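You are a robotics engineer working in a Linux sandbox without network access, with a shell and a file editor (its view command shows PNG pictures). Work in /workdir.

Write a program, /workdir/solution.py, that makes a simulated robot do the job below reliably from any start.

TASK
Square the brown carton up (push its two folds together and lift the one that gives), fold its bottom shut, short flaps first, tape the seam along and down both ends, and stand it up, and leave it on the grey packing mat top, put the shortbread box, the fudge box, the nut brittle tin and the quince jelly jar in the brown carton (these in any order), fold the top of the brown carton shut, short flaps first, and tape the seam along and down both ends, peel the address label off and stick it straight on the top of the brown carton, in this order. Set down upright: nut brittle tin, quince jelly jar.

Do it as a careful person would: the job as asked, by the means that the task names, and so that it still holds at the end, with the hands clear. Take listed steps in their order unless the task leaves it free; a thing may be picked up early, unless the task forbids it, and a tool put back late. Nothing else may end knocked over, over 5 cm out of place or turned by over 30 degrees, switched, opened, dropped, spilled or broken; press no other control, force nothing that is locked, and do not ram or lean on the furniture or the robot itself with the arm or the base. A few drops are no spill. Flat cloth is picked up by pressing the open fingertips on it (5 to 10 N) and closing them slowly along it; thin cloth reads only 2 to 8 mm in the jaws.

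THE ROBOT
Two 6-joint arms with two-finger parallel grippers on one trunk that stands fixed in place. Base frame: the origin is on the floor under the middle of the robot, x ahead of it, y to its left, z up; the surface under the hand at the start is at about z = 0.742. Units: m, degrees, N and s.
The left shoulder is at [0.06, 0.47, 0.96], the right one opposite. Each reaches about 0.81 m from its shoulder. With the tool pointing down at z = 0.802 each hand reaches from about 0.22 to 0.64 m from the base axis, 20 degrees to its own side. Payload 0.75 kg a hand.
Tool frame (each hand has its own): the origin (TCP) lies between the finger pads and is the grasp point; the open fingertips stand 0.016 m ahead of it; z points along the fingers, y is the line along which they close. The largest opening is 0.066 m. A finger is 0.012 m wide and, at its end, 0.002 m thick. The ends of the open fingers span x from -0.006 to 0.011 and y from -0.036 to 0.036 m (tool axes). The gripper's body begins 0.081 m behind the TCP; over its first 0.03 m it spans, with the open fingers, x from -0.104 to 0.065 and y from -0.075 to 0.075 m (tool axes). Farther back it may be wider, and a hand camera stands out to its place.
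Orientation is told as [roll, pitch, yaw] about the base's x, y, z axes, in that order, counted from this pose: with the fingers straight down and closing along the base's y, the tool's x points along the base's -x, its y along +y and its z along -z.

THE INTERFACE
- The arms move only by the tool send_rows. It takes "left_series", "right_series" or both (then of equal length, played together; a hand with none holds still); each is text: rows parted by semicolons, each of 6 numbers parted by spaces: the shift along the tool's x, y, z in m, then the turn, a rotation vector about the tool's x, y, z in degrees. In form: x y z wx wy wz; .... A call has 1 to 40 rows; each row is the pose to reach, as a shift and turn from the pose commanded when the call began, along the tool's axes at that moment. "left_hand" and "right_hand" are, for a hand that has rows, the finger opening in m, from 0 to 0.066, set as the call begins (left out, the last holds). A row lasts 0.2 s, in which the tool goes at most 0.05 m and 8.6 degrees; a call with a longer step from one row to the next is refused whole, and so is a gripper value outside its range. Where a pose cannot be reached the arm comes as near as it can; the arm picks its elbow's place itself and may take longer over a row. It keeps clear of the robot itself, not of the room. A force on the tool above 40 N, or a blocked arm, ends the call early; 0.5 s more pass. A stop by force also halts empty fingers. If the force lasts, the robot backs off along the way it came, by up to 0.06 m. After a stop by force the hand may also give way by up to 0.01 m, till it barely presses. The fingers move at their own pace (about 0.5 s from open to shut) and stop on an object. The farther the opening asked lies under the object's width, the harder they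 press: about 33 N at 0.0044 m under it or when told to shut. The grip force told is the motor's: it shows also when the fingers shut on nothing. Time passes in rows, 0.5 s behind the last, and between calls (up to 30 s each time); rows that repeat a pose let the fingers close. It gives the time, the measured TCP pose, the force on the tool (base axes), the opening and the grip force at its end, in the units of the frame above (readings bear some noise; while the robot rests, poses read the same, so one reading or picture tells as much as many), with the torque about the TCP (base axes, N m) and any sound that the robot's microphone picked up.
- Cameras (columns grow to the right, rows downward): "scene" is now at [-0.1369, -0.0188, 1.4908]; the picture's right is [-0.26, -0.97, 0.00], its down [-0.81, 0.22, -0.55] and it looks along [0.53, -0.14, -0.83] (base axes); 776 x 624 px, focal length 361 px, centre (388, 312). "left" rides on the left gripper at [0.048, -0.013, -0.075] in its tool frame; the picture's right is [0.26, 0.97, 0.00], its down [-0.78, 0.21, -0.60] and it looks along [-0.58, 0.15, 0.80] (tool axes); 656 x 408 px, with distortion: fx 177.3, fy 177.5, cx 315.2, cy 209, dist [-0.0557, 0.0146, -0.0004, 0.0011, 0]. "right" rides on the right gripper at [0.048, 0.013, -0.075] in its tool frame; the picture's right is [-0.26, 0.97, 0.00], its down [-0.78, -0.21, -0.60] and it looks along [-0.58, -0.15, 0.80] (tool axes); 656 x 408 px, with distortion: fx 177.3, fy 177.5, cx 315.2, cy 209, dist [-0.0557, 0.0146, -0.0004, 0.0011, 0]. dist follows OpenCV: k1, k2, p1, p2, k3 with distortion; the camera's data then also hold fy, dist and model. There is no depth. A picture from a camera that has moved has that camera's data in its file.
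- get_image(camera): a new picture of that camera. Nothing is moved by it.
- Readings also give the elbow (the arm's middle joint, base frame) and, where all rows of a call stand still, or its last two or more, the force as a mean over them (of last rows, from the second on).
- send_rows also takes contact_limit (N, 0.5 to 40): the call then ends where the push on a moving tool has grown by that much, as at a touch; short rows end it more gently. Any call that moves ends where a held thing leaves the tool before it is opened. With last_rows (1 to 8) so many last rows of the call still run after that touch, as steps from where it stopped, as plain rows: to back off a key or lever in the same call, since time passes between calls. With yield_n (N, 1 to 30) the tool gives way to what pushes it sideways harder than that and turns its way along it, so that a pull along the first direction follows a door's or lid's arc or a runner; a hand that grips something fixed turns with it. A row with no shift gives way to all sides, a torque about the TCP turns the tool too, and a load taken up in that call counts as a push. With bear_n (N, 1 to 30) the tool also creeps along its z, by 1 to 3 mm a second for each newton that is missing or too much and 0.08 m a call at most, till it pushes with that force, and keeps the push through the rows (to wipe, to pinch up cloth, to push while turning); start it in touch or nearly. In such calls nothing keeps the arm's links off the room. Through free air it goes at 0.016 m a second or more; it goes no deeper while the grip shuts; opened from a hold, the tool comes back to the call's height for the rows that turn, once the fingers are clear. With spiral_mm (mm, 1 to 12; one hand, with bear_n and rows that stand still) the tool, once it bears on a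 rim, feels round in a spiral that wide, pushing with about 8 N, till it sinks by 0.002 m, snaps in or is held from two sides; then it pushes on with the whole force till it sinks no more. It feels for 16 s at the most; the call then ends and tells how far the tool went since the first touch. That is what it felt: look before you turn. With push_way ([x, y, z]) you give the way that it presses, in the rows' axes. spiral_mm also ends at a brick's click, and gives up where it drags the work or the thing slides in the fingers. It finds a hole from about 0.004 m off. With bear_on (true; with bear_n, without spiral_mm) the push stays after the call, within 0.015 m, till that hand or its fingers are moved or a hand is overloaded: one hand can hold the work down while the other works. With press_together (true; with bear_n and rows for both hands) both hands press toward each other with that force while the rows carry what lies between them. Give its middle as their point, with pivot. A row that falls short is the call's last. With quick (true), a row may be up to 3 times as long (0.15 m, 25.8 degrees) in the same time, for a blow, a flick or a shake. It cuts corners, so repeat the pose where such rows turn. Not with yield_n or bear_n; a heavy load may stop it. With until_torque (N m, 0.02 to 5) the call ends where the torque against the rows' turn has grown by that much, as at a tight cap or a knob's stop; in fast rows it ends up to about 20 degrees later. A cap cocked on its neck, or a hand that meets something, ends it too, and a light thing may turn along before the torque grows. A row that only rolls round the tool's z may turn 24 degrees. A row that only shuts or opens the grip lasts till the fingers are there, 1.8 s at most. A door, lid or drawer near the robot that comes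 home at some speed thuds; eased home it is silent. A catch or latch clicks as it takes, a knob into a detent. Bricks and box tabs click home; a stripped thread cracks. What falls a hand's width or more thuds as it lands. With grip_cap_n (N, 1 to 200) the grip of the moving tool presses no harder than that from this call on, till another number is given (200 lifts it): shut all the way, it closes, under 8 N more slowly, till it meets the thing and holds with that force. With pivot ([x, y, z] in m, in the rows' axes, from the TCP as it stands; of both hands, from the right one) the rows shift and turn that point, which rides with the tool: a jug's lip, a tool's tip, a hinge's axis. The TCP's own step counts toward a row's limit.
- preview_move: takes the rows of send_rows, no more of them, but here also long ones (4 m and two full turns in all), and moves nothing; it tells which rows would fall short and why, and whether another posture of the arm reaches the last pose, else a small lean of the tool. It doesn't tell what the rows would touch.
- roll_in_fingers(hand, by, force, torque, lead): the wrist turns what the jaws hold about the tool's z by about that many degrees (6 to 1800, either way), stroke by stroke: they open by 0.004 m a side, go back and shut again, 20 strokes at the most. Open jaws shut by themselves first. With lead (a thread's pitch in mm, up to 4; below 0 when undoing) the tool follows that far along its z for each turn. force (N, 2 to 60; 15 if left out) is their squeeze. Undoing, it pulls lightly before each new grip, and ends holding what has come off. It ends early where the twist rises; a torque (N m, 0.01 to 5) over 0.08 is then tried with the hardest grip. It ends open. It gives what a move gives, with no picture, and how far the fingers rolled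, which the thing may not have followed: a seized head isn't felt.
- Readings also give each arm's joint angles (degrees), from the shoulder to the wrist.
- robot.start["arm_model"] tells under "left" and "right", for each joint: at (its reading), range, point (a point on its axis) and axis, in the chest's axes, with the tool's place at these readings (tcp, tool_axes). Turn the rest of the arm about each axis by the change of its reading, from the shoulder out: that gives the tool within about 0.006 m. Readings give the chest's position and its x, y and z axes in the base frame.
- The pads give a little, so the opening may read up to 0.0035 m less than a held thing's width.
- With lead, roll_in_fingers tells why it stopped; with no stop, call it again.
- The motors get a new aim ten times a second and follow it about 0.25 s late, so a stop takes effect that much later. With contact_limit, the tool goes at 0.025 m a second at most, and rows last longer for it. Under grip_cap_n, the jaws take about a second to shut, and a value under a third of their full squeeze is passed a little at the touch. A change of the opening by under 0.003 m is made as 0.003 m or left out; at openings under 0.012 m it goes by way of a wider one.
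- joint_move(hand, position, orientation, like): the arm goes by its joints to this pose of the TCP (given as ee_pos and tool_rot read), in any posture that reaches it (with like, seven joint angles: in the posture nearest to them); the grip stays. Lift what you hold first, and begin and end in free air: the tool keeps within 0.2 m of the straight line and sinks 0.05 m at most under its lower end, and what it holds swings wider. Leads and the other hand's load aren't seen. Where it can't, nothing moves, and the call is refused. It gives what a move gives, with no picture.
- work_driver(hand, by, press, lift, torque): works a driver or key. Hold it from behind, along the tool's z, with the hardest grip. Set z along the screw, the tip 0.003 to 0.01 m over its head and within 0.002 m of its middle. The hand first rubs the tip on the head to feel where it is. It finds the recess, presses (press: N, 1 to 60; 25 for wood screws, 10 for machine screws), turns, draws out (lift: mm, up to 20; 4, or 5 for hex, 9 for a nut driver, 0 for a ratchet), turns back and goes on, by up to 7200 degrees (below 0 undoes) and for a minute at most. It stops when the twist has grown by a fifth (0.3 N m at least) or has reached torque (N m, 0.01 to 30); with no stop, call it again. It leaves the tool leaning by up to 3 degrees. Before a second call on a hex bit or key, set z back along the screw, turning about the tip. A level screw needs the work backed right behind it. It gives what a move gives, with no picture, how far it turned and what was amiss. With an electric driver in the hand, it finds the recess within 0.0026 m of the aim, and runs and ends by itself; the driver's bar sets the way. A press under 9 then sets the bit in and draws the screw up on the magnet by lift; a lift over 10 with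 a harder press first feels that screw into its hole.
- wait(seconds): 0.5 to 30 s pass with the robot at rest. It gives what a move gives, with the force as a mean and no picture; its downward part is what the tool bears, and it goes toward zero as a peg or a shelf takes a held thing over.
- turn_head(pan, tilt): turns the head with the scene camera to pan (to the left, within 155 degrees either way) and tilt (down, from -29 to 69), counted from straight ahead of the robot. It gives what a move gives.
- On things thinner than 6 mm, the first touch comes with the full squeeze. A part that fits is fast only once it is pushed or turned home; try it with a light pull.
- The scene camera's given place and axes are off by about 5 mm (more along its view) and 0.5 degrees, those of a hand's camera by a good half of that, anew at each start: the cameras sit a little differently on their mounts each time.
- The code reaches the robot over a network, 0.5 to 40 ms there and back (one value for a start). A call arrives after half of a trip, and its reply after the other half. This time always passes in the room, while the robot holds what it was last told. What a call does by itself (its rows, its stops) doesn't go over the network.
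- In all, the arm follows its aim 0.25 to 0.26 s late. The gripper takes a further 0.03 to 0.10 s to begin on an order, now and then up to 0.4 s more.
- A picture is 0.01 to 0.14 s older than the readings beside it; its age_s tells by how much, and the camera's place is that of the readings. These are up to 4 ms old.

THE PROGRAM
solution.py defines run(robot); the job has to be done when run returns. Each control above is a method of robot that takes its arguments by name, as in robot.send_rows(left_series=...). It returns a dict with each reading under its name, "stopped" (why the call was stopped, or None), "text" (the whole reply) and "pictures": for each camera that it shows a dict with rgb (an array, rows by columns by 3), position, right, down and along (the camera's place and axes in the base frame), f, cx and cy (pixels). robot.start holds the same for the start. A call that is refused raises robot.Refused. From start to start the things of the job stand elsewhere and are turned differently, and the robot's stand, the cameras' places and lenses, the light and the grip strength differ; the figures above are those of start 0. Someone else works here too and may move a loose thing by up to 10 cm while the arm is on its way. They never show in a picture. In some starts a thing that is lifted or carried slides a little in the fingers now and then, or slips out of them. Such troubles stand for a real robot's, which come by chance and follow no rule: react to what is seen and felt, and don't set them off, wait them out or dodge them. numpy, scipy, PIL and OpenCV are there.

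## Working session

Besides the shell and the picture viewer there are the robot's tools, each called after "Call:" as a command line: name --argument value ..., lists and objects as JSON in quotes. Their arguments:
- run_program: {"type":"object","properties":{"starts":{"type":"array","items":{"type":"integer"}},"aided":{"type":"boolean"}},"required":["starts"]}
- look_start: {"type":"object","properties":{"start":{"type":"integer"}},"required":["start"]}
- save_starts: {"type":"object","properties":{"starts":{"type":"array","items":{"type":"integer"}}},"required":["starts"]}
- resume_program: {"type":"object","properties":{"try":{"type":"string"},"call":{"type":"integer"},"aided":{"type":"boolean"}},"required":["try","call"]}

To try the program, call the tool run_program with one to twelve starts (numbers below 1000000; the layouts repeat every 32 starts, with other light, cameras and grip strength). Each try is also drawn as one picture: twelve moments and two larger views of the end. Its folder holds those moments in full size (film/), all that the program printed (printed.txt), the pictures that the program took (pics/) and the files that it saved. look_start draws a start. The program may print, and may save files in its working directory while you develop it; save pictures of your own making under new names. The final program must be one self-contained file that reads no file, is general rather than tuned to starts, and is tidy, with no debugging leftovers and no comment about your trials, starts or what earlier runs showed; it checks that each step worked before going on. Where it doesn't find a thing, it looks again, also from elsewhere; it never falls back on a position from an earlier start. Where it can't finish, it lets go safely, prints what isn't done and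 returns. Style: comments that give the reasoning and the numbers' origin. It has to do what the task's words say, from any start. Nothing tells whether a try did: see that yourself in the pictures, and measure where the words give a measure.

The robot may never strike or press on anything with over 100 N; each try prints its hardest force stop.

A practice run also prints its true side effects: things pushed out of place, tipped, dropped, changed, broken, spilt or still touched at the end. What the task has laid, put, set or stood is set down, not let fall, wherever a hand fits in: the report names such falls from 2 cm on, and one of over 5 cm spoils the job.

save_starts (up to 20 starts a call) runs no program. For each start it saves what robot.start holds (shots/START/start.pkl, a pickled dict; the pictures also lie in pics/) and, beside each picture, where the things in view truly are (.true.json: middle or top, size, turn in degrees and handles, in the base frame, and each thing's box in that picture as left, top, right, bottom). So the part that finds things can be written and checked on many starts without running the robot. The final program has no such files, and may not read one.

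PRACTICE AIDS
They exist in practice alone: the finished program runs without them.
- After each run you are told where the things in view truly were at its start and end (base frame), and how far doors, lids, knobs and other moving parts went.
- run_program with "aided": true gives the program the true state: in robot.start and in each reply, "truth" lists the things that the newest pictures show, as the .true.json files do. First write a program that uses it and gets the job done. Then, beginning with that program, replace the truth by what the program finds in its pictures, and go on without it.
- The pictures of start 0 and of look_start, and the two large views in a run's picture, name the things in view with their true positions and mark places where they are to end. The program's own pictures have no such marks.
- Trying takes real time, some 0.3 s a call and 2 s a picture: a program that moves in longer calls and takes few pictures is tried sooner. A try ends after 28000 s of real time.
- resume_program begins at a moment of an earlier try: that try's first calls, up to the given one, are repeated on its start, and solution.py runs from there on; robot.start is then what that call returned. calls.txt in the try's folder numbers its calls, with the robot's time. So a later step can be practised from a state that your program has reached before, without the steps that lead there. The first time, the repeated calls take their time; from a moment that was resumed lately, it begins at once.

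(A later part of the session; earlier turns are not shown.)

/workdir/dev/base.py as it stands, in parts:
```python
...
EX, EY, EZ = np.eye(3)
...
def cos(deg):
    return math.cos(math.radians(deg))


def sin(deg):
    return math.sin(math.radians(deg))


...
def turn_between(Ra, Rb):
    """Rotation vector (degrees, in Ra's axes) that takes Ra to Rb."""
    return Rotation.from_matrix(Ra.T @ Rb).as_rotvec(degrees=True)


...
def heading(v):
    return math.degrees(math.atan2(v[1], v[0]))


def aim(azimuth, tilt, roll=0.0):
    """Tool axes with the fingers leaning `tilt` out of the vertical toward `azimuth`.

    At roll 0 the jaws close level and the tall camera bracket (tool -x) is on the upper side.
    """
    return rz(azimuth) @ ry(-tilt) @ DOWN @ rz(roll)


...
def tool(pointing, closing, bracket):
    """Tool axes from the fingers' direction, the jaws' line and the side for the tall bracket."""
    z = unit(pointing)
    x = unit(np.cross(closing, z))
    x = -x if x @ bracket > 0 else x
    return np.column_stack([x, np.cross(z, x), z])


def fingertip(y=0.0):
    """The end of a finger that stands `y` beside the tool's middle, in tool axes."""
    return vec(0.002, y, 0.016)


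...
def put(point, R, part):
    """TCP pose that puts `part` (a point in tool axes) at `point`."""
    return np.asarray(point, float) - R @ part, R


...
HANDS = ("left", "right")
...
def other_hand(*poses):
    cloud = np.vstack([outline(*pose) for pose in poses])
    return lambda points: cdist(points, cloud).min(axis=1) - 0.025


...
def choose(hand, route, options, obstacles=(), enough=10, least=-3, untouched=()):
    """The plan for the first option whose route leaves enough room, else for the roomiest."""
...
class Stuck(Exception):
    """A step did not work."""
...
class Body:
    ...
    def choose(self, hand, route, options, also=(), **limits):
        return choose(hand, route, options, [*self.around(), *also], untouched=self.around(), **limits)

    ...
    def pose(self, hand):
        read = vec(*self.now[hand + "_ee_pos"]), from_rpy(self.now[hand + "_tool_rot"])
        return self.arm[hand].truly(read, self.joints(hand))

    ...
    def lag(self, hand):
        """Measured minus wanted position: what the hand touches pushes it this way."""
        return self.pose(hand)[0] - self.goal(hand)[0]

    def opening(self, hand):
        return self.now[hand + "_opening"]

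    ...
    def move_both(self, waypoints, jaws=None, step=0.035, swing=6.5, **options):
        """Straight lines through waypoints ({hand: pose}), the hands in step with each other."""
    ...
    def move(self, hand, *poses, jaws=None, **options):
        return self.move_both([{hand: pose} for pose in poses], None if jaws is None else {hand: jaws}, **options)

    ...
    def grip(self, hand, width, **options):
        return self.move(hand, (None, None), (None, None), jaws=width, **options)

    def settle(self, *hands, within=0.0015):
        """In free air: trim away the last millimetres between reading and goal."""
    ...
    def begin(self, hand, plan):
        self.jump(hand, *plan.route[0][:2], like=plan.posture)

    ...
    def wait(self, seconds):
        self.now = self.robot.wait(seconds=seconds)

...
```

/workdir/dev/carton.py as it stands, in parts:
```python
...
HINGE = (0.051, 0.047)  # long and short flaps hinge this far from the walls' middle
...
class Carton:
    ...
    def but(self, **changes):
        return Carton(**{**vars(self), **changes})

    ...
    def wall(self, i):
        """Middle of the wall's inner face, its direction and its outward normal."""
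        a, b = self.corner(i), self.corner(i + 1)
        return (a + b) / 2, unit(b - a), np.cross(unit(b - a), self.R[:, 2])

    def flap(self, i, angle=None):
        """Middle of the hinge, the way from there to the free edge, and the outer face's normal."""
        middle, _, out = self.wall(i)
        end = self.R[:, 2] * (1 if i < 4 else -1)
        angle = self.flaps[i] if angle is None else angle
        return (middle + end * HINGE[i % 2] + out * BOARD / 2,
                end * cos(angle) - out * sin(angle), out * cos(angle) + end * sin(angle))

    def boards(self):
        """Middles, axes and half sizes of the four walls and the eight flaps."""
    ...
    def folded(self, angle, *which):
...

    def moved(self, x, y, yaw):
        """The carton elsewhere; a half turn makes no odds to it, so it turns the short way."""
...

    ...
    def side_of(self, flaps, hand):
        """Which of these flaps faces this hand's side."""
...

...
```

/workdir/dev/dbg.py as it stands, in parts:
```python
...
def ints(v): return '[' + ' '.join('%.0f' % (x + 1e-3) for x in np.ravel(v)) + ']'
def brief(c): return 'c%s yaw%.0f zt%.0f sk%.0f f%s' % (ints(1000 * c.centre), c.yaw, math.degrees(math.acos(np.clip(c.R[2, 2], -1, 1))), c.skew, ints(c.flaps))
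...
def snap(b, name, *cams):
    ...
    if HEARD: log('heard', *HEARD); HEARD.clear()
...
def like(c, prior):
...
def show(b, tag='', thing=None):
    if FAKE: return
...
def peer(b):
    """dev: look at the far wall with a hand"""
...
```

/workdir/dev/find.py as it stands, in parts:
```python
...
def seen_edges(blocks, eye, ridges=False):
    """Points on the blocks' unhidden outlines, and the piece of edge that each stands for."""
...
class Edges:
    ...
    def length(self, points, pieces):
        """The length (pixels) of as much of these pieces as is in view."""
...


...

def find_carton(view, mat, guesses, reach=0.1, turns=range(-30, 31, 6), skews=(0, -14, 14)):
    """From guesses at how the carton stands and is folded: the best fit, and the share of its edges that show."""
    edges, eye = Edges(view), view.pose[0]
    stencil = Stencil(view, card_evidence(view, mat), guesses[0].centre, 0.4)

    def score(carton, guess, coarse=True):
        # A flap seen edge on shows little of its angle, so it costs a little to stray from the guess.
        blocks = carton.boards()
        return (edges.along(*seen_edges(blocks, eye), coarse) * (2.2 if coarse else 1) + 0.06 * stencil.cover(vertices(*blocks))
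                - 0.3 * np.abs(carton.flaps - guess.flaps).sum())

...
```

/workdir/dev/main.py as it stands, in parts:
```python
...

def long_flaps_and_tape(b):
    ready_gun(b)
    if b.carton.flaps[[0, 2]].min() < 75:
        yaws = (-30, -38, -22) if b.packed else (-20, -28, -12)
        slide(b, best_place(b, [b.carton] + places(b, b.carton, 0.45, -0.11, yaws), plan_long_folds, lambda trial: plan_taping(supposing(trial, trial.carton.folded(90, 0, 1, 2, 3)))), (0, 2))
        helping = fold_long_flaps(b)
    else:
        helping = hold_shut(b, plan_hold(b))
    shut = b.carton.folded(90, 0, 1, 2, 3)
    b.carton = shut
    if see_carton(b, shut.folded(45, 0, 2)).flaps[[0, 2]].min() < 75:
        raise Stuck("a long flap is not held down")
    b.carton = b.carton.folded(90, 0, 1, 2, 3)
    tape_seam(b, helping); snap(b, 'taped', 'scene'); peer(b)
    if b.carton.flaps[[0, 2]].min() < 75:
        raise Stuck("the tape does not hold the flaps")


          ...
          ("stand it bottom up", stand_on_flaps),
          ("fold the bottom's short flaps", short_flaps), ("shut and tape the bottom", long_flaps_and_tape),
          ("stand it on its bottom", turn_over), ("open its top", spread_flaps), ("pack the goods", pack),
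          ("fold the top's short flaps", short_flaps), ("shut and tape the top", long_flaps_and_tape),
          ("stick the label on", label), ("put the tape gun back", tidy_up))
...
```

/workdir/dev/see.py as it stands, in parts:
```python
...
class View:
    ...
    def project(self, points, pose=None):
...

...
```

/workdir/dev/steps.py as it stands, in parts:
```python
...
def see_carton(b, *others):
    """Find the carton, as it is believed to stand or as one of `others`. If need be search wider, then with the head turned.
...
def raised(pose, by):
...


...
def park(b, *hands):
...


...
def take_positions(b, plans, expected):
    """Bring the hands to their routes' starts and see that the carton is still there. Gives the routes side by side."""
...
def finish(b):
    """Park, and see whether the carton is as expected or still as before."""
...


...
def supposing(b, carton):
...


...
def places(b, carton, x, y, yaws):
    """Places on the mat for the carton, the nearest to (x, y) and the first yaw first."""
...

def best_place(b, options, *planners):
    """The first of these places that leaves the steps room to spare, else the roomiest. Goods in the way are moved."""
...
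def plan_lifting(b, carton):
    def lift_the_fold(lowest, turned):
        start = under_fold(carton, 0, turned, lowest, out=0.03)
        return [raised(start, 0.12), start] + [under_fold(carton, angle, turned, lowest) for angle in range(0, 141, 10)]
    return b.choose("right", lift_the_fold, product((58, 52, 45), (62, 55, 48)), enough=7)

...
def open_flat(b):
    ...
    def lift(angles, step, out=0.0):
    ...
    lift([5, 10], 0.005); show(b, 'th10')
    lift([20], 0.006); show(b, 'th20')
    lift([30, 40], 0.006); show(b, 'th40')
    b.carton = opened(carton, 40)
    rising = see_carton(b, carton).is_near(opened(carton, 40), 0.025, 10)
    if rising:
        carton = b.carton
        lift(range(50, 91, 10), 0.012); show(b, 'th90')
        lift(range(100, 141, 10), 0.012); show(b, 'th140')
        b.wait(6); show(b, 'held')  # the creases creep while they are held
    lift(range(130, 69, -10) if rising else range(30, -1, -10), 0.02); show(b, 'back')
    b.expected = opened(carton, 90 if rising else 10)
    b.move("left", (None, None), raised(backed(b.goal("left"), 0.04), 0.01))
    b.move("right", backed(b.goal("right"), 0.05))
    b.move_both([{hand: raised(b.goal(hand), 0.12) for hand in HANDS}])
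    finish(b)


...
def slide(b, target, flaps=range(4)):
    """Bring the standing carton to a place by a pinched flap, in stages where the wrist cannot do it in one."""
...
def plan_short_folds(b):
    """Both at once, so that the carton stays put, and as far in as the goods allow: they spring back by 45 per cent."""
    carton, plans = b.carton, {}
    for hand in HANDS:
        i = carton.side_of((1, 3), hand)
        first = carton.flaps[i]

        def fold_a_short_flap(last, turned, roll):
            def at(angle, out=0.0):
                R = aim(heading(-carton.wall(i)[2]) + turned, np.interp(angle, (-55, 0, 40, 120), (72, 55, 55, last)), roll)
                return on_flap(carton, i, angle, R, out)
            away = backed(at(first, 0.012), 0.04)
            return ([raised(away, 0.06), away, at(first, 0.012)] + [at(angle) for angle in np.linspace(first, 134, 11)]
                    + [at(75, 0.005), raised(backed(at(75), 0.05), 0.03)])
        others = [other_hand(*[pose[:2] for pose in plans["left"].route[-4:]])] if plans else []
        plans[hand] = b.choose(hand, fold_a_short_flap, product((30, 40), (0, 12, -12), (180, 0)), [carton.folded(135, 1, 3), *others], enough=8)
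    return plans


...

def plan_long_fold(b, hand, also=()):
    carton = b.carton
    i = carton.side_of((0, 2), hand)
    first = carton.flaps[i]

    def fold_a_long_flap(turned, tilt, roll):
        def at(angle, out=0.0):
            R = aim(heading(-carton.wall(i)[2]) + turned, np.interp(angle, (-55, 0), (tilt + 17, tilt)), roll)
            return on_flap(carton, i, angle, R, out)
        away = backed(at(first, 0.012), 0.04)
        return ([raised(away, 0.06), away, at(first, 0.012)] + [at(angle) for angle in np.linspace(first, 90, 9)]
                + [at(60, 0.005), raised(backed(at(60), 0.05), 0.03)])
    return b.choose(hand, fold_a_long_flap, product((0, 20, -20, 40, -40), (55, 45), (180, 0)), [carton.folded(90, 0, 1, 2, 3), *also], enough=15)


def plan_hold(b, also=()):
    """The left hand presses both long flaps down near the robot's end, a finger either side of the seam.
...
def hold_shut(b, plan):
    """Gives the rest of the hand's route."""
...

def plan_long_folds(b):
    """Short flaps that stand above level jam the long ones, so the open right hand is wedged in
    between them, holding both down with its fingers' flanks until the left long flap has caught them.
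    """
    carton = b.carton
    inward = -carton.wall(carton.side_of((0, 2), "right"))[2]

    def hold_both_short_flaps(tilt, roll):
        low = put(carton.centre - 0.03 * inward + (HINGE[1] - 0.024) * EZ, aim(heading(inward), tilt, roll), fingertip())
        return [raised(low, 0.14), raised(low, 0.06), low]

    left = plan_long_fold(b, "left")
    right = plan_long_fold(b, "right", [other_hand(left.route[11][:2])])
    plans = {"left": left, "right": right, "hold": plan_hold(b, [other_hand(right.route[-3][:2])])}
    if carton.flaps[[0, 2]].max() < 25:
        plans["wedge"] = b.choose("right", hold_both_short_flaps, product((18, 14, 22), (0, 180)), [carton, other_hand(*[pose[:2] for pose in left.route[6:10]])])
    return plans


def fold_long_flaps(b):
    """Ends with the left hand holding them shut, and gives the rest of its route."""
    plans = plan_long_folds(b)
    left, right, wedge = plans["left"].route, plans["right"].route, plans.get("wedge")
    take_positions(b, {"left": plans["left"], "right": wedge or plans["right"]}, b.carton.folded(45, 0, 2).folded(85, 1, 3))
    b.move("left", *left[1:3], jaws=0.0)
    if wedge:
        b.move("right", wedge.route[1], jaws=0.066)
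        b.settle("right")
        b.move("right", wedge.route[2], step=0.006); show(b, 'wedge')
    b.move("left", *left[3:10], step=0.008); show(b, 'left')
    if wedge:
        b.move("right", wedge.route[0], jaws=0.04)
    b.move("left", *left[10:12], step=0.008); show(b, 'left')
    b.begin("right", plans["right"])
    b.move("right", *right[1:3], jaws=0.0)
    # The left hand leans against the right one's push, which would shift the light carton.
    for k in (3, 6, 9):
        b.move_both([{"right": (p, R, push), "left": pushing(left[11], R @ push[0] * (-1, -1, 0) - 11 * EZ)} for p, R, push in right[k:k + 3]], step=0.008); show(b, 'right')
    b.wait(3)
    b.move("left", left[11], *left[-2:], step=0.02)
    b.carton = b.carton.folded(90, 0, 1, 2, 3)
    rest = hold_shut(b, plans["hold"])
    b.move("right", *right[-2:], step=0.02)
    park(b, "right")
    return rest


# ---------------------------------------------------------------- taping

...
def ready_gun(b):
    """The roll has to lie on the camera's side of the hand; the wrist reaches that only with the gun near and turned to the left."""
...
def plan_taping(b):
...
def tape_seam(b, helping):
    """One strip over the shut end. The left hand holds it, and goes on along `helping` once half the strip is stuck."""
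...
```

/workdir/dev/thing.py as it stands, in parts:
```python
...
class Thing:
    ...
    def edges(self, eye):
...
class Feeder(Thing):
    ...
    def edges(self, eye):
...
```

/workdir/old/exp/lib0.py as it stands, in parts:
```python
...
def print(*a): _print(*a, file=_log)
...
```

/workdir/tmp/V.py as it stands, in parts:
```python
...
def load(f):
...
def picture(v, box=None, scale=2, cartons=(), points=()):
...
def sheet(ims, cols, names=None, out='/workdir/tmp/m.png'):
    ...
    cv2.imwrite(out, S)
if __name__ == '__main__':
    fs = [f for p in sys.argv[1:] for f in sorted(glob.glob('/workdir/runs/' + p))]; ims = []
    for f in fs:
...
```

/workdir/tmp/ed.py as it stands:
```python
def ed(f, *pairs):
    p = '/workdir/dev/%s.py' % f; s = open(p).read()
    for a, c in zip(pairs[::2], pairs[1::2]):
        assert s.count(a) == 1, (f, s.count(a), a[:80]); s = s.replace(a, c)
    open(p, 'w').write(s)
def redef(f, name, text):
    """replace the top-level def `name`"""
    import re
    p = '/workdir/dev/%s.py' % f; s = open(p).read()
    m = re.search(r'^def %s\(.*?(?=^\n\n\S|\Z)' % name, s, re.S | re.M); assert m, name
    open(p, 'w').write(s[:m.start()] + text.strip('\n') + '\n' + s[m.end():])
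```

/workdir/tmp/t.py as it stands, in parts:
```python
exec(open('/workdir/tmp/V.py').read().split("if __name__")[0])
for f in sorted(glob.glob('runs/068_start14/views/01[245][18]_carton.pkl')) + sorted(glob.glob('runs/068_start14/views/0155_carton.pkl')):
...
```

```bash
cd /workdir/tmp && cat > p.py <<'EOF'
from ed import *
ed('steps', '''        lift(range(100, 141, 10), 0.012); show(b, 'th140')
        b.wait(6); show(b, 'held')  # the creases creep while they are held
''', '''        lift((100, 110, 120, 130, 135), 0.012); show(b, 'th135')
        b.wait(3); show(b, 'held')  # the creases creep while they are held
''',
'''    lift(range(130, 69, -10) if rising''', '''    lift(range(120, 69, -10) if rising''',
'''for angle in range(0, 141, 10)]
    return b.choose("right", lift_the_fold''', '''for angle in range(5, 136, 10)]
    return b.choose("right", lift_the_fold''',
'''    """Both at once, so that the carton stays put, and as far in as the goods allow: they spring back by 45 per cent."""
    carton, plans = b.carton, {}
''', '''    """Both at once, so that the carton stays put, and as far in as the goods allow: they spring back by 45 per cent.

    With both ends open the carton shears unless the fingertips hold on the flaps, for which they must lie about level.
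    """
    carton, plans = b.carton, {}
    tilts = (72, 55, 55, 55) if b.packed else (78, 78, 75, 52)
''',
'np.interp(angle, (-55, 0, 40, 120), (72, 55, 55, last)), roll)', 'np.interp(angle, (-55, 0, 22, 65, 120), (*tilts, last)), roll)',
'product((30, 40), (0, 12, -12), (180, 0)), [carton.folded(135', 'product((30, 40), (0, 12, -12) if b.packed else (0,), (180, 0)), [carton.folded(135',
'''def plan_long_fold(b, hand, also=()):''', '''def plan_crease(b, i):
    """The right hand's jaws come down astride a short wall; the inner finger takes the half-folded flap along."""
    carton = b.carton
    hinge, along, out = carton.flap(i)[0], *carton.wall(i)[1:]

    def crease_a_flap(lean, side):
        R = tool(along * side * sin(lean) - EZ * cos(lean), out, along * side)
        point = hinge - 0.008 * out + along * side * (0.015 + 0.001 * lean)
        return [put(point + height * EZ, R, fingertip()) for height in (0.1, 0.05, -0.03)]
    return {"right": b.choose("right", crease_a_flap, product((10, 20, 28), (1, -1)), [carton.folded(150, 1, 3)], enough=8)}


def crease(b, i):
    """Short flaps that stand above level jam the long ones. Squeezed flat against its wall, a flap springs back only to 104 degrees."""
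    route = take_positions(b, plan_crease(b, i), b.carton.folded(104, i))
    b.move_both(route[1:2], {"right": 0.06})
    b.settle("right")
    b.move_both(route[2:], step=0.008); show(b, 'in')
    for width in (0.036, 0.018, 0.0):
        b.grip("right", width)
    b.wait(2); show(b, 'creased')
    both_boards = 0.005 < b.opening("right") < 0.013 or FAKE
    b.grip("right", 0.02)
    b.grip("right", 0.05)
    b.move_both(route[:1], step=0.02)
    finish(b)
    if not both_boards:
        raise Stuck("the jaws missed the short flap")


def plan_long_fold(b, hand, also=()):''')
redef('steps', 'plan_long_folds', '''
def plan_long_folds(b):
    left = plan_long_fold(b, "left")
    return {"left": left, "right": plan_long_fold(b, "right", [other_hand(left.route[11][:2])])}


def fold_long_flaps(b):
    """Both at once and face to face, so that the empty carton stays put. They spring back to about 50 degrees."""
    route = take_positions(b, plan_long_folds(b), b.carton.folded(50, 0, 2).folded(104, 1, 3))
    b.move_both(route[1:3], {hand: 0.0 for hand in HANDS})
    b.settle(*HANDS)
    b.move_both(route[3:7], step=0.008); show(b, 'third')
    if max(np.linalg.norm(b.lag(hand)) for hand in HANDS) > 0.022:
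        b.move_both(route[6:1:-1], step=0.015)
        raise Stuck("a long flap jams")
    b.move_both(route[7:-2], step=0.008); show(b, 'shut')
    b.wait(5)
    b.move_both(route[-2:], step=0.02)
    finish(b)


def plan_closing(b):
    """The goods leave no room to crease the top's short flaps, so the open right hand is wedged in
    between them, holding both down with its fingers' flanks until the left long flap has caught them.
    """
    carton, plans = b.carton, plan_long_folds(b)
    inward = -carton.wall(carton.side_of((0, 2), "right"))[2]

    def hold_both_short_flaps(tilt, roll):
        low = put(carton.centre - 0.03 * inward + (HINGE[1] - 0.024) * EZ, aim(heading(inward), tilt, roll), fingertip())
        return [raised(low, 0.14), raised(low, 0.06), low]

    plans["hold"] = plan_hold(b, [other_hand(plans["right"].route[-3][:2])])
    if carton.flaps[[0, 2]].max() < 25:
        left_hand = other_hand(*[pose[:2] for pose in plans["left"].route[6:10]])
        plans["wedge"] = b.choose("right", hold_both_short_flaps, product((18, 14, 22), (0, 180)), [carton, left_hand])
    return plans
''')
s = open('/workdir/dev/steps.py').read()
i = s.index('def fold_long_flaps(b):\n    """Ends with'); j = s.index('# ---------------------------------------------------------------- taping')
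s = s[:i] + '''def close_top(b):
    """One long flap after the other. Ends with the left hand holding them shut, and gives the rest of its route."""
    plans = plan_closing(b)
    left, right, wedge = plans["left"].route, plans["right"].route, plans.get("wedge")
    take_positions(b, {"left": plans["left"], "right": wedge or plans["right"]}, b.carton.folded(45, 0, 2).folded(85, 1, 3))
    b.move("left", *left[1:3], jaws=0.0)
    if wedge:
        b.move("right", wedge.route[1], jaws=0.066)
        b.settle("right")
        b.move("right", wedge.route[2], step=0.006); show(b, 'wedge')
    b.move("left", *left[3:10], step=0.008); show(b, 'left')
    if np.linalg.norm(b.lag("left")) > 0.025:
        b.move("left", *left[9:1:-1], step=0.015)
        raise Stuck("a long flap jams")
    if wedge:
        b.move("right", wedge.route[0], jaws=0.04)
    b.move("left", *left[10:12], step=0.008); show(b, 'left')
    b.begin("right", plans["right"])
    b.move("right", *right[1:3], jaws=0.0)
    b.move("right", *right[3:12], step=0.008); show(b, 'right')
    b.wait(3)
    b.move("left", *left[-2:], step=0.02)
    b.carton = b.carton.folded(90, 0, 1, 2, 3)
    rest = hold_shut(b, plans["hold"])
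    b.move("right", *right[-2:], step=0.02)
    park(b, "right")
    return rest


''' + s[j:]
open('/workdir/dev/steps.py', 'w').write(s)
redef('main', 'long_flaps_and_tape', '''
def plan_taping_when_shut(b):
    return plan_taping(supposing(b, b.carton.folded(90, 0, 1, 2, 3)))


def tape_down(b, helping):
    shut = b.carton = b.carton.folded(90, 0, 1, 2, 3)
    if see_carton(b, shut.folded(45, 0, 2), shut.folded(0, 0, 2)).flaps[[0, 2]].min() < 75:
        raise Stuck("a long flap is not held down")
    b.carton = b.carton.folded(90, 0, 1, 2, 3)
    tape_seam(b, helping); snap(b, 'taped', 'scene'); peer(b)
    if b.carton.flaps[[0, 2]].min() < 75:
        raise Stuck("the tape does not hold the flaps")


def shut_bottom(b):
    ready_gun(b)
    if b.carton.flaps[[0, 2]].min() < 42:
        planners = [plan_long_folds, plan_taping_when_shut, lambda trial: plan_crease(trial, 1), lambda trial: plan_crease(trial, 3)]
        place = best_place(b, [b.carton] + places(b, b.carton, 0.45, -0.11, (-20, -28, -12)), *planners)
        slide(b, place, (0, 2))
        if b.carton.flaps[[0, 2]].max() < 25:
            crease(b, 1)
            crease(b, 3)
        slide(b, best_place(b, [b.carton, b.carton.moved(*place.centre[:2], place.yaw)], *planners[:2]), (0, 2))
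        fold_long_flaps(b)
    if b.carton.flaps[[0, 2]].min() < 40:
        raise Stuck("a long flap still stands open")
    tape_down(b, hold_shut(b, plan_hold(b)))


def shut_top(b):
    ready_gun(b)
    if b.carton.flaps[[0, 2]].min() > 75:
        return tape_down(b, hold_shut(b, plan_hold(b)))
    slide(b, best_place(b, [b.carton] + places(b, b.carton, 0.45, -0.11, (-30, -38, -22)), plan_closing, plan_taping_when_shut), (0, 2))
    return tape_down(b, close_top(b))
''')
ed('main', '("shut and tape the bottom", long_flaps_and_tape)', '("shut and tape the bottom", shut_bottom)', '("shut and tape the top", long_flaps_and_tape)', '("shut and tape the top", shut_top)')
ed('find', '''                - 0.3 * np.abs(carton.flaps - guess.flaps).sum())''', '''                - 0.3 * np.abs(carton.flaps - guess.flaps).sum() - SKEWCOST * abs(carton.skew - guess.skew))''',
 'def find_carton(', 'SKEWCOST = 0\ndef find_carton(')
EOF
python3 p.py; cat > fc.py <<'EOF'
import sys
exec(open('/workdir/tmp/V.py').read().split("if __name__")[0])
from multiprocessing import Pool
def one(a):
    f, k = a
    global SKEWCOST; SKEWCOST = k
    v, d = load(f); guesses, c0, s0, t = d['data']
    if not t: return None
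    c, s = find_carton(v, d['mat'], guesses); t = like(t, c)
    return np.r_[1000 * (c.centre - t.centre - d['off'])[:2], turn_between(t.R, c.R) @ t.R[2], c.skew - t.skew, (c.flaps - t.flaps)[:4], 100 * s, guesses[0].skew - t.skew]
if __name__ == '__main__':
    fs = [f for p in sys.argv[2:] for f in sorted(glob.glob('/workdir/runs/' + p))]
    ks = eval(sys.argv[1])
    with Pool(2) as P: R = [P.map(one, [(f, k) for f in fs]) for k in ks]
    for i, f in enumerate(fs):
        if R[0][i] is not None and any(np.abs(r[i][:4] / (8, 8, 3, 4)).max() > 1 for r in R): print(f[14:].replace('views/', ''), *[ints(r[i][[0, 1, 2, 3, 8]]) for r in R], 'guess off %.0f' % R[0][i][9])
    print(len(fs))
EOF
cd ..; ls runs/070_*/views/*carton.pkl | wc -l; (time OMP_NUM_THREADS=1 python3 tmp/fc.py '(0,1.5,4)' '070_start[13]/views/*carton.pkl' '070_start14/views/*carton.pkl') 2>&1 | tail -40
```

```text
114
070_start1/0134_carton.pkl [6 12 -0 -11 20] [1 -2 -0 1 20] [1 -2 -0 1 20] guess off 0
070_start1/0143_carton.pkl [6 11 0 -10 20] [1 -2 -0 1 20] [1 -2 -0 1 20] guess off 0
070_start1/0152_carton.pkl [6 11 0 -10 20] [1 -2 -0 1 20] [1 -2 -0 1 20] guess off 0
070_start1/0161_carton.pkl [6 11 0 -10 20] [1 -2 -0 1 20] [1 -2 -0 1 20] guess off 0
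070_start3/0110_carton.pkl [2 -8 -1 5 22] [3 -1 -1 -1 23] [3 -1 -1 -1 23] guess off -0
070_start3/0113_carton.pkl [8 15 2 -12 19] [2 -4 -0 2 19] [1 -7 -2 6 17] guess off 6
070_start3/0119_carton.pkl [2 -7 -1 6 22] [2 -7 -1 6 22] [2 -7 -1 6 22] guess off -12
070_start3/0122_carton.pkl [7 15 2 -12 19] [1 -7 -2 6 17] [1 -7 -2 6 17] guess off 6
070_start3/0128_carton.pkl [2 -7 -1 6 22] [2 -7 -1 6 22] [2 -7 -1 6 22] guess off -12
070_start3/0131_carton.pkl [8 15 2 -12 19] [2 -1 -0 -1 20] [0 -6 -2 6 17] guess off 6
070_start3/0137_carton.pkl [2 -7 -2 6 22] [2 -7 -2 6 22] [2 -7 -2 6 22] guess off -12
070_start3/0140_carton.pkl [8 15 2 -12 19] [8 15 2 -12 19] [1 -7 -2 6 17] guess off 6
070_start14/0065_carton.pkl [9 -10 -1 0 28] [9 -10 -1 0 28] [9 -10 -1 0 28] guess off 0
070_start14/0130_carton.pkl [-2 -33 -75 20 10] [-2 -33 -75 20 10] [-2 -33 -75 20 10] guess off 20
070_start14/0131_carton.pkl [-2 -33 -75 20 10] [-2 -33 -75 20 10] [-2 -33 -75 20 10] guess off 20
070_start14/0165_carton.pkl [1 -13 -51 9 9] [1 -13 -51 9 9] [1 -13 -51 9 9] guess off 21
070_start14/0166_carton.pkl [6 -12 -51 9 9] [6 -12 -51 9 9] [6 -12 -51 9 9] guess off 21
070_start14/0168_carton.pkl [-4 6 -1 8 26] [-4 6 -1 8 26] [-4 6 -1 8 26] guess off 8
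070_start14/0200_carton.pkl [-24 35 -17 23 11] [1 26 -7 29 22] [31 29 -29 35 16] guess off 35
070_start14/0201_carton.pkl [-23 35 -16 23 11] [-23 35 -16 23 11] [34 29 -29 35 16] guess off 35
070_start14/0203_carton.pkl [5 26 -7 30 23] [4 26 -7 29 23] [4 26 -7 29 23] guess off 28
070_start14/0215_carton.pkl [-22 -23 62 32 11] [-23 -57 58 7 14] [-23 -57 58 7 14] guess off 9
070_start14/0216_carton.pkl [-14 -39 56 25 14] [-24 -56 58 7 14] [-21 -56 56 9 15] guess off 9
60

real	2m40.419s
user	4m59.270s
sys	0m1.796s
```

```bash
cd /workdir; cat > tmp/q.py <<'EOF'
exec(open('/workdir/tmp/V.py').read().split("if __name__")[0])
ims=[]
for f in ('070_start3/views/0119_carton.pkl','070_start3/views/0113_carton.pkl'):
    v,d=load('/workdir/runs/'+f); g,c,s,t=d['data']; t=t.but(centre=t.centre+d['off']+(0.003,0,0))
    p=v.project(t.centre); box=(p[0]-85,p[1]-75,p[0]+85,p[1]+75)
    ims+=[picture(v,box,4),picture(v,box,4,[t,c])]
sheet(ims,2)
EOF
python3 tmp/q.py; sed -n 1,140p dev/see.py
```

```text
# ---------------------------------------------------------------- pictures

def blur(image, sigma):
    return cv2.GaussianBlur(image, (0, 0), sigma)


def sample(image, pixels):
    """Values between the pixels; 0 beyond the picture."""
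    where = np.float32(pixels).reshape(-1, 1, 2)
    parts = [cv2.remap(image, where[i:i + 30000], None, cv2.INTER_LINEAR) for i in range(0, len(where), 30000)]
    return np.concatenate(parts).reshape(pixels.shape[:-1] + image.shape[2:])


def climb(score, start, steps, finest):
    """Pattern search for the highest score; the steps halve down to `finest` of their first size."""
    best, at, size = score(start), vec(*start), 1.0
    while size >= finest:
        before = best
        for step in np.diag(steps)[np.nonzero(steps)] * size:
            for way in (step, -step):
                tried = best
                while (value := score(at + way)) > best:
                    best, at = value, at + way
                if best > tried:
                    break
        if best == before:
            size /= 2
    return best, at


class View:
    """A picture freed of its lens's distortion, with its camera's pose."""

    def __init__(self, picture):
        self.focal, self.middle = vec(picture["f"], picture.get("fy", picture["f"])), vec(picture["cx"], picture["cy"]) - 0.5
        axes = np.column_stack([picture["right"], picture["down"], picture["along"]])
        self.pose = self.told = vec(*picture["position"]), Rotation.from_matrix(axes).as_matrix()
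        rgb = picture["rgb"]
        if picture.get("dist") is not None:
            rgb = cv2.undistort(rgb, np.vstack([np.column_stack([np.diag(self.focal), self.middle]), EZ]), vec(*picture["dist"]))
        self.rgb = np.float32(rgb)
        self.free = np.ones(rgb.shape[:2], np.float32)  # 0 where the robot is in the way

    def project(self, points, pose=None):
        p, R = pose or self.pose
        local = (points - p) @ R
        return self.middle + self.focal * local[..., :2] / np.maximum(local[..., 2:], 0.005)

    def onto(self, pixels, height):
        """Where the rays of these pixels meet a level plane."""
        rays = np.insert((pixels - self.middle) / self.focal, 2, 1.0, axis=-1) @ self.pose[1].T
        return self.pose[0] + rays * (height - self.pose[0][2]) / np.minimum(rays[..., 2:], -0.01)

    def normals(self, points, along, pose=None):
        """Pixels of points on lines, and the lines' right-hand normals in the picture."""
        pixels = self.project(points, pose)
        run = self.project(points + 0.001 * along, pose) - pixels
        return pixels, run[..., ::-1] * (-1, 1) / (np.linalg.norm(run, axis=-1, keepdims=True) + 1e-9)

    def hide(self, solids, margin):
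        """Mark what lies behind these convex solids."""
        covered = np.zeros(self.free.shape, np.uint8)
        for points in solids:
            cv2.fillConvexPoly(covered, cv2.convexHull(np.int32(self.project(points).clip(-9999, 9999))), 1)
        self.free[cv2.dilate(covered, np.ones((2 * margin + 1,) * 2, np.uint8)) > 0] = 0


class Stencil:
    """Evidence for a thing (-1 to 1 for each pixel) in a window around `point`, at twice the picture's size."""

    def __init__(self, view, evidence, point, radius):
        self.view = view
        half = int(radius * view.focal[0] / np.linalg.norm(point - view.pose[0]) * 2)
        self.origin = view.project(point) - half / 2
        grid = np.float32(self.origin + np.dstack(np.meshgrid(np.arange(2 * half), np.arange(2 * half))) / 2)
        self.evidence = cv2.remap(np.float32(evidence * view.free), grid, None, cv2.INTER_LINEAR)

    def mask(self, solids):
        mask = np.zeros(self.evidence.shape, np.uint8)
        for points in solids:
            hull = cv2.convexHull(np.float32((self.view.project(points) - self.origin) * 2))
            cv2.fillConvexPoly(mask, np.int32(hull * 16), 1, cv2.LINE_8, 4)
        return mask

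    def cover(self, solids):
        """The evidence inside the outline of these convex solids, in pixels."""
        mask = self.mask(solids)
        return cv2.mean(self.evidence, mask)[0] * cv2.countNonZero(mask) / 4


def finger_solids(pose, opening):
    """Both fingers as wedges, cut off ahead of the hand's camera, and grown by 2 mm."""
    wedge = np.array([(x, y, z) for z, xs, ys in ((0.018, (-0.008, 0.013), (-0.002, 0.006)), (-0.06, (-0.026, 0.048), (-0.002, 0.034)))
                      for x in xs for y in ys]) + (0, opening / 2, 0)
    return [pose[0] + (wedge * (1, side, 1)) @ pose[1].T for side in (1, -1)]


def arm_solids(hand, pose, q, opening):
    """Fingers, rail, camera with bracket, wrist and forearm, each roughly convex."""
    elbow, wrist = links(hand, q)[:2]
    root, parts = pose[0] - 0.11 * pose[1][:, 2], outline(*pose)
    rail = np.vstack([parts[:28], pose[0] + CUBE * (0.03, 0.065, 0.01) @ pose[1].T - 0.068 * pose[1][:, 2]])
    return (finger_solids(pose, opening) + [rail, np.vstack([parts[28:], parts[28:] - 0.03 * pose[1][:, 2]])]
            + [np.vstack([a + 0.035 * CUBE, b + 0.03 * CUBE]) for a, b in ((wrist, root), (wrist, elbow))])


# ---------------------------------------------------------------- the mat as a yardstick
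# The joints read up to 3 degrees off, which puts a fingertip 2 cm from where it is read. But these
# errors stay the same for a whole job, so pictures of the mat's edges from a few postures give them away.

MAT_HALF = vec(0.15, 0.21)


def mat_edges(x, y, yaw):
    """Points along the mat's edges, anticlockwise, and the edges' directions."""
    corners = np.array([(-1, -1), (1, -1), (1, 1), (-1, 1), (-1, -1)]) * MAT_HALF
    points = np.vstack([np.linspace(a, b, 32)[1:-1] for a, b in zip(corners, corners[1:])])
    along = np.repeat([EX, EY, -EX, -EY], 30, axis=0)
    return vec(x, y, MAT) + np.insert(points, 2, 0.0, axis=1) @ rz(yaw).T, along @ rz(yaw).T


def warmth(view, sigma):
    """Log of red over blue: wood and card are 0.75 warmer than the mat in any light."""
    smooth = np.log(blur(view.rgb, sigma) + 8)
    return smooth[..., 0] - smooth[..., 2]


def edge_score(view, warm, pixels, normals):
    rise = sample(warm, pixels + 3 * normals) - sample(warm, pixels - 3 * normals)
    return (rise.clip(-0.1, 0.5) * sample(view.free, pixels + 3 * normals) * sample(view.free, pixels - 3 * normals)).sum(axis=-1)


def trace_mat(view, edges, pose, reach):
    """Which edge points are seen, and the pixel and normal of each, within `reach` of where they are expected."""
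    pixels, normals = view.normals(*edges, pose)
    offsets = np.arange(-reach - 2, reach + 2.1, 0.5)
    line = pixels[:, None] + offsets[:, None] * normals[:, None]
    level, warm, free = (sample(image, line) for image in (blur(view.rgb[..., 0] - view.rgb[..., 2], 0.7), warmth(view, 0.7), view.free))
```

View /workdir/tmp/m.png

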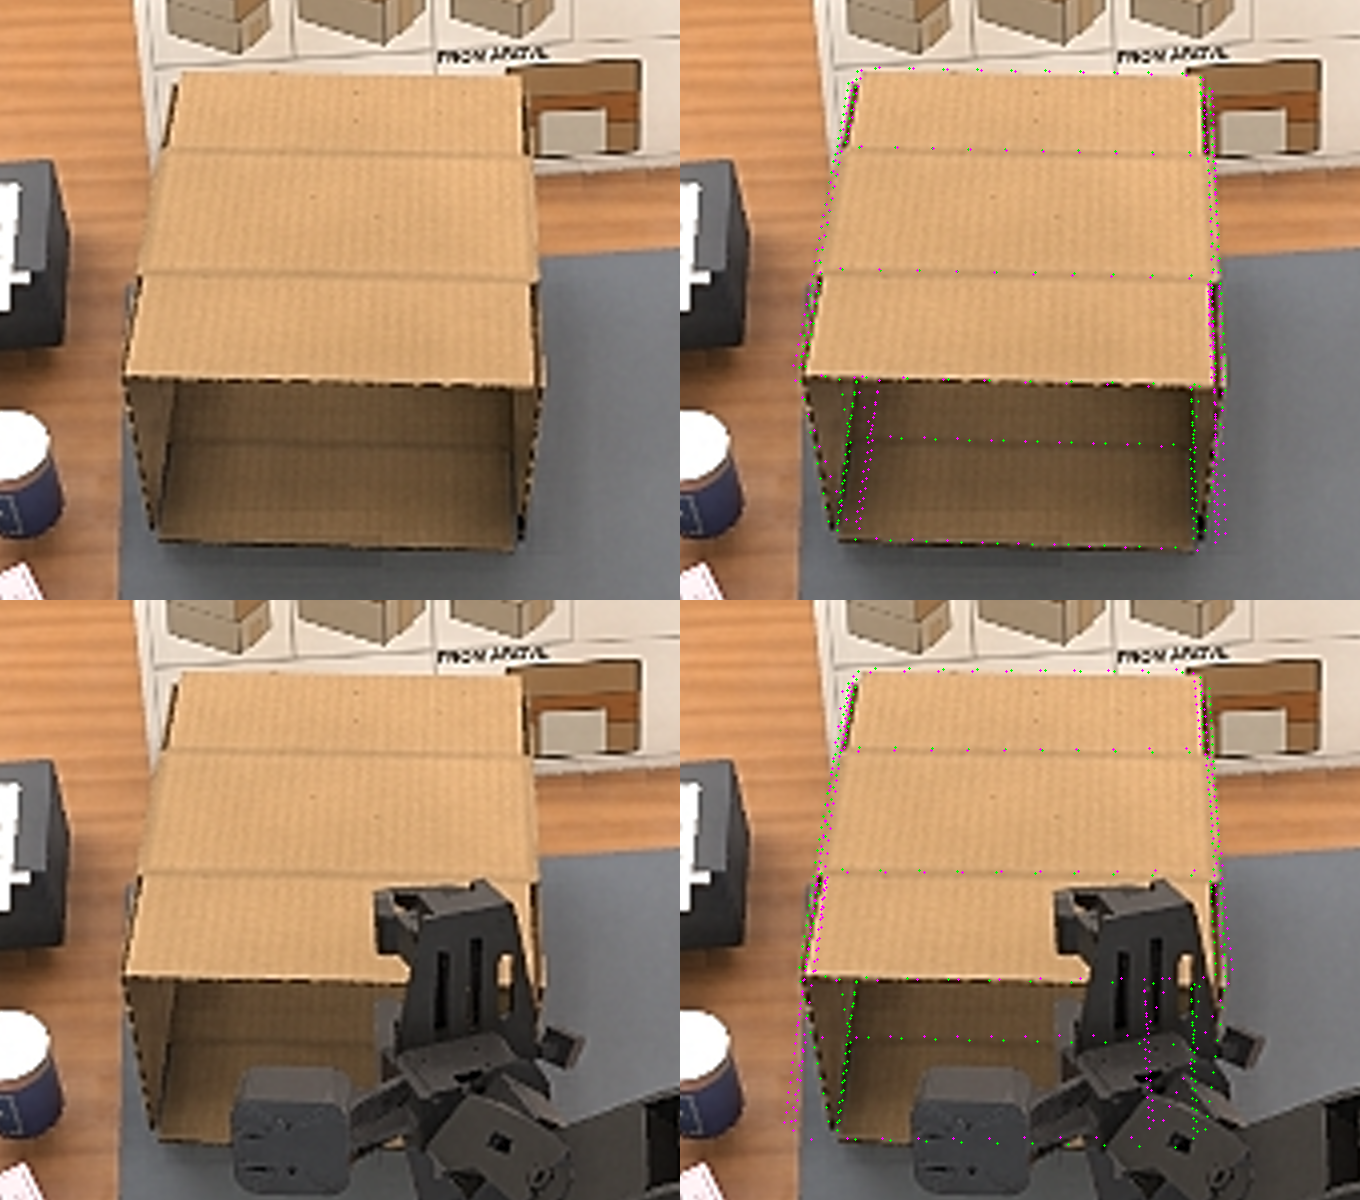

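```bash
cd /workdir/tmp && cat > p.py <<'EOF'
from ed import *
ed('find', '''        blocks = carton.boards()
        return (edges.along(*seen_edges(blocks, eye), coarse) * (2.2 if coarse else 1) + 0.06''', '''        blocks = carton.boards()
        outlines = seen_edges(blocks, eye)
        return (edges.along(*outlines, coarse) * (2.2 if coarse else 1) - SKEWCOST[1] * edges.length(*outlines) + 0.06''', 'SKEWCOST * abs', 'SKEWCOST[0] * abs', 'SKEWCOST = 0', 'SKEWCOST = (0, 0)')
EOF
python3 p.py; cd ..; (time OMP_NUM_THREADS=1 python3 tmp/fc.py '((0,0.1),(0,0.2),(1,0.1),(1,.2))' '070_start1/views/01[345]*carton.pkl' '070_start3/views/01[123]*carton.pkl' '070_start0/views/01[0-5]*carton.pkl') 2>&1 | tail -40
```

```text
070_start1/0134_carton.pkl [6 16 -2 -11 17] [1 -2 -0 1 20] [1 -2 -0 1 20] [1 -2 -0 1 20] guess off 0
070_start1/0152_carton.pkl [6 11 0 -10 20] [1 -2 -0 1 20] [1 -2 -0 1 20] [1 -2 -0 1 20] guess off 0
070_start3/0113_carton.pkl [8 15 2 -12 19] [2 -4 -1 2 19] [2 -4 -1 2 19] [3 -7 0 6 18] guess off 6
070_start3/0119_carton.pkl [2 -7 -1 6 22] [-1 -0 -0 -1 23] [2 -7 -1 6 22] [2 -7 -1 6 22] guess off -12
070_start3/0122_carton.pkl [7 15 2 -12 19] [2 -3 -0 1 19] [7 15 2 -12 19] [2 -3 -0 1 19] guess off 6
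070_start3/0128_carton.pkl [2 -7 -1 6 22] [3 -1 -1 -0 23] [2 -7 -1 6 22] [2 -7 -1 6 22] guess off -12
070_start3/0131_carton.pkl [8 15 2 -12 19] [2 -1 -0 -1 20] [2 -1 -0 -1 20] [2 -1 -0 -1 20] guess off 6
070_start3/0137_carton.pkl [2 -7 -2 6 22] [3 -1 -1 -0 23] [2 -7 -2 6 22] [2 -7 -2 6 22] guess off -12
22

real	1m18.471s
user	2m16.943s
sys	0m0.803s
```

```bash
cd /workdir; sed -i 's/np.abs(r\[i\]\[:4\] \/ (8, 8, 3, 4)).max() > 1/np.abs(r[i][:8] \/ (8, 8, 3, 4, 20, 20, 20, 20)).max() > 1/; s/ints(r\[i\]\[\[0, 1, 2, 3, 8\]\])/ints(r[i][:9])/' tmp/fc.py; (time OMP_NUM_THREADS=1 python3 tmp/fc.py '((0,0),(0.3,0.2))' '070_start0/views/*carton.pkl' '070_start10/views/*carton.pkl' '070_start[13]/views/00*carton.pkl' '069_start1?/views/00*carton.pkl') 2>&1 | tail -40
```

```text
070_start0/0113_carton.pkl [5 -0 -3 3 -3 0 0 5 24] [4 -0 -3 3 -2 0 -0 5 24] guess off 3
070_start0/0117_carton.pkl [4 -0 -3 3 -3 0 -0 5 24] [5 -1 -0 -0 0 0 6 0 28] guess off 3
070_start0/0125_carton.pkl [4 -0 -1 1 -2 1 6 -46 31] [4 -0 -1 1 -1 2 6 -46 31] guess off 2
070_start0/0146_carton.pkl [2 -0 1 -1 -2 -1 0 -43 24] [2 -0 1 -1 1 -1 0 -1 25] guess off 1
070_start0/0149_carton.pkl [4 1 -1 -0 -2 -1 2 -43 25] [4 1 -1 -0 -2 -1 2 -43 25] guess off -2
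070_start0/0168_carton.pkl [33 83 30 -32 4 -1 -13 -47 8] [29 81 31 -30 7 -13 8 -44 9] guess off -2
070_start0/0169_carton.pkl [47 96 21 -18 -1 -2 -6 -48 6] [28 80 32 -32 9 -10 9 -44 9] guess off -2
070_start0/0172_carton.pkl [25 59 23 -22 19 -9 -2 -43 8] [25 80 34 -34 1 1 -17 -45 8] guess off -2
070_start0/0188_carton.pkl [1 0 -1 -0 -2 -1 7 -42 25] [1 0 -1 0 2 -1 1 -42 27] guess off -24
070_start0/0197_carton.pkl [1 0 -1 -0 -2 -1 7 -42 26] [1 0 -1 0 -1 -1 1 -42 28] guess off -0
070_start0/0205_carton.pkl [4 1 -1 -1 -1 -1 2 -45 23] [4 1 -1 -1 -1 -1 2 -44 23] guess off -0
070_start0/0208_carton.pkl [4 0 -1 -1 -1 -1 1 -45 23] [4 0 -1 -1 -1 -1 1 -45 23] guess off -1
070_start0/0233_carton.pkl [5 11 6 -6 87 -3 19 -17 22] [-2 -3 -1 2 96 -2 87 -18 22] guess off -2
070_start0/0237_carton.pkl [4 11 6 -6 87 -3 20 -17 21] [4 11 6 -7 86 -3 21 -17 21] guess off -6
070_start10/0134_carton.pkl [4 1 -1 2 -1 -0 1 -44 25] [4 1 -1 2 -1 -0 1 -44 25] guess off 2
070_start10/0172_carton.pkl [2 -2 0 1 0 -1 -1 -45 28] [3 -1 -0 0 -0 -1 1 2 28] guess off -1
070_start10/0175_carton.pkl [2 -2 0 1 0 -1 0 -45 28] [2 -1 0 -0 3 -1 1 -45 29] guess off 1
070_start10/0183_carton.pkl [1 -2 0 -0 -2 -1 -2 -47 20] [1 -1 0 -0 1 -2 -1 -48 22] guess off 2
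070_start10/0186_carton.pkl [3 -0 -1 1 -6 -1 0 -48 19] [3 -0 -1 0 -5 -1 0 -49 20] guess off -0
070_start10/0210_carton.pkl [-2 -12 -5 7 115 1 26 3 20] [4 2 3 -2 104 1 38 3 21] guess off 1
070_start10/0216_carton.pkl [-0 -2 -0 2 -3 1 -16 0 24] [-1 -1 -0 1 99 -2 -16 -1 25] guess off 7
070_start10/0249_carton.pkl [2 4 4 -3 101 1 26 -1 19] [3 5 4 -4 107 1 26 0 20] guess off 0
070_start10/0255_carton.pkl [1 -2 -0 0 3 0 -15 -2 22] [2 -2 1 -1 117 1 -15 -0 22] guess off -3
070_start10/0288_carton.pkl [-8 -16 9 -9 -6 0 9 1 14] [-2 -10 -3 1 -9 0 7 -2 10] guess off 1
070_start10/0289_carton.pkl [-8 -16 9 -9 -4 4 8 1 13] [-2 -12 -4 1 -8 0 7 -2 11] guess off 1
070_start10/0292_carton.pkl [-5 -10 -4 2 4 0 8 0 13] [-5 -10 -4 1 -0 0 13 2 13] guess off 1
80

real	2m18.328s
user	4m16.921s
sys	0m1.281s
```

```bash
cd /workdir; cat > tmp/q.py <<'EOF'
exec(open('/workdir/tmp/V.py').read().split("if __name__")[0])
ims=[]
for f in ('070_start0/views/0149_carton.pkl','070_start0/views/0233_carton.pkl'):
    v,d=load('/workdir/runs/'+f); g,c,s,t=d['data']; t=t.but(centre=t.centre+d['off']+(0.003,0,0)); print([brief(x) for x in g], brief(c), brief(t))
    p=v.project(t.centre); box=(p[0]-75,p[1]-75,p[0]+75,p[1]+55)
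    ims+=[picture(v,box,4),picture(v,box,4,[t,c])]
sheet(ims,2)
EOF
python3 tmp/q.py
```

```text
['c[453 -111 867] yaw-26 zt0 sk86 f[-3 68 -1 27 0 0 0 0]'] c[455 -109 867] yaw-28 zt0 sk87 f[-3 69 1 27 0 0 0 0] c[454 -111 868] yaw-27 zt0 sk88 f[-1 70 -1 70 1 0 0 0]
['c[454 -107 867] yaw-28 zt0 sk88 f[90 90 90 90 0 0 0 0]', 'c[454 -107 867] yaw-28 zt0 sk88 f[45 85 45 85 0 0 0 0]'] c[432 -137 867] yaw-21 zt0 sk84 f[87 66 22 52 0 0 0 0] c[430 -148 868] yaw-27 zt0 sk90 f[0 70 3 70 -8 0 13 0]
```

View /workdir/tmp/m.png

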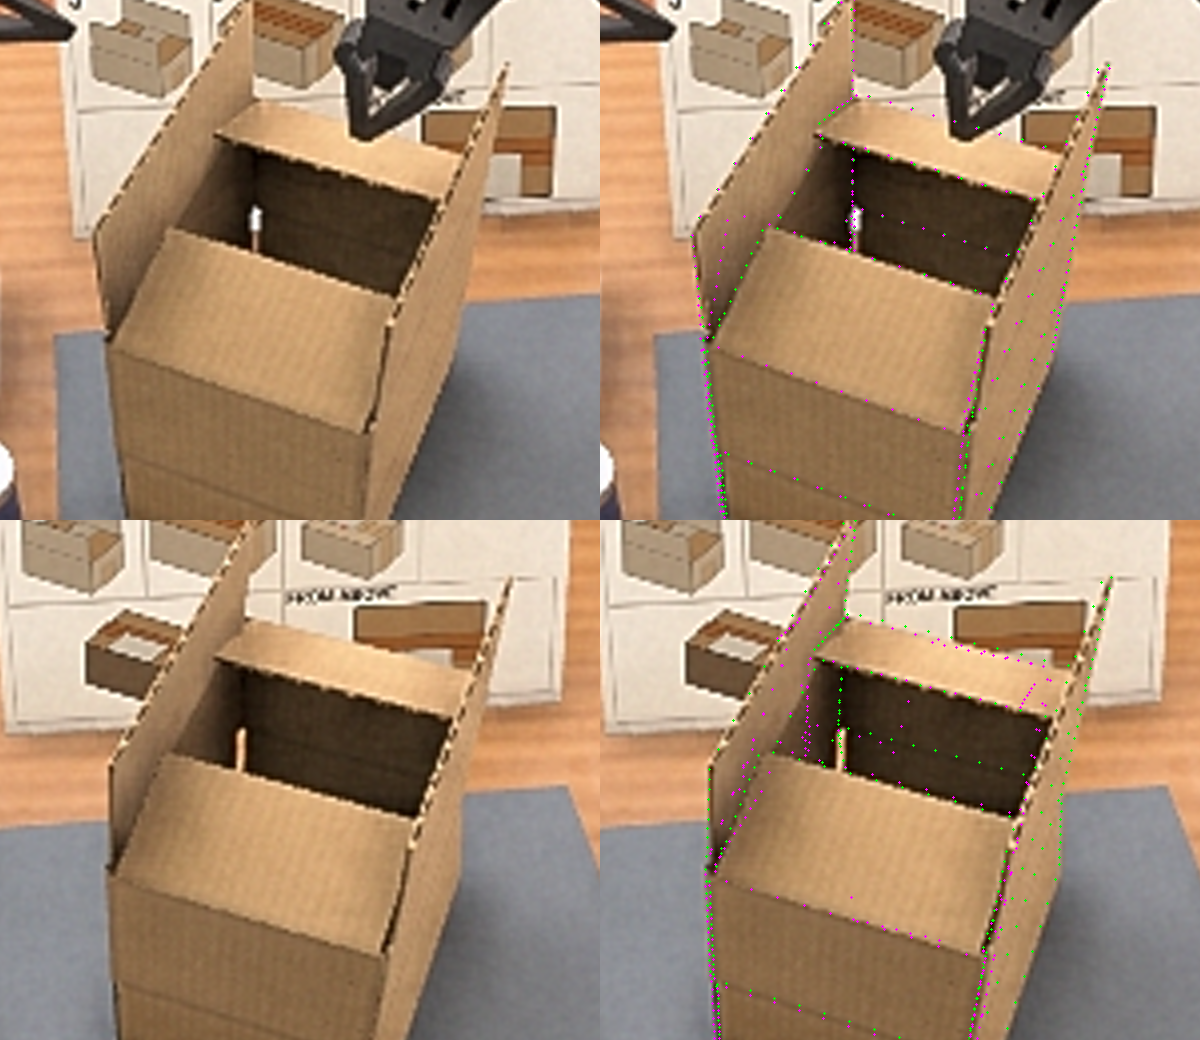

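```bash
cd /workdir/tmp && cat > p.py <<'EOF'
from ed import *
ed('find', '''    def score(carton, guess, coarse=True):
        # A flap seen edge on shows little of its angle, so it costs a little to stray from the guess.
''', '''    def score(carton, guess, coarse=True):
        # Edges that do not show count against a fit. A flap seen edge on or face on shows little of its angle, so straying from the guess costs too.
''', 'SKEWCOST[1] * edges', '0.2 * edges', '0.3 * np.abs(carton.flaps - guess.flaps).sum() - SKEWCOST[0] * abs(carton.skew - guess.skew)', 'SKEWCOST * np.abs(carton.flaps - guess.flaps).sum() - 0.3 * abs(carton.skew - guess.skew)')
EOF
python3 p.py; cd ..; (time OMP_NUM_THREADS=1 python3 tmp/fc.py '(0.3,0.6,1.0)' '070_start0/views/01[2-4]*carton.pkl' '070_start10/views/01[3-5]*carton.pkl' '071_start0/views/*carton.pkl') 2>&1 | tail -40
```

```text
070_start0/0125_carton.pkl [4 -0 -1 1 -1 2 6 -46 31] [5 -0 -1 1 -1 3 6 -46 32] [5 -0 -1 1 -1 3 6 -46 31] guess off 2
070_start0/0149_carton.pkl [4 1 -1 -0 -2 -1 2 -43 25] [4 1 -1 -0 -2 -1 2 -43 25] [4 1 -1 -0 -2 -1 2 -43 25] guess off -2
070_start10/0134_carton.pkl [4 1 -1 2 -1 -0 1 -44 25] [4 1 -1 2 -0 2 5 -45 25] [4 1 -1 2 -0 1 5 -45 25] guess off 2
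071_start0/0150_carton.pkl [4 0 -0 -0 -0 0 1 -44 25] [2 1 -0 -1 -0 -1 0 -37 25] [2 1 -0 -1 -0 -1 0 -37 25] guess off -1
11

real	0m39.957s
user	1m10.795s
sys	0m0.320s
```

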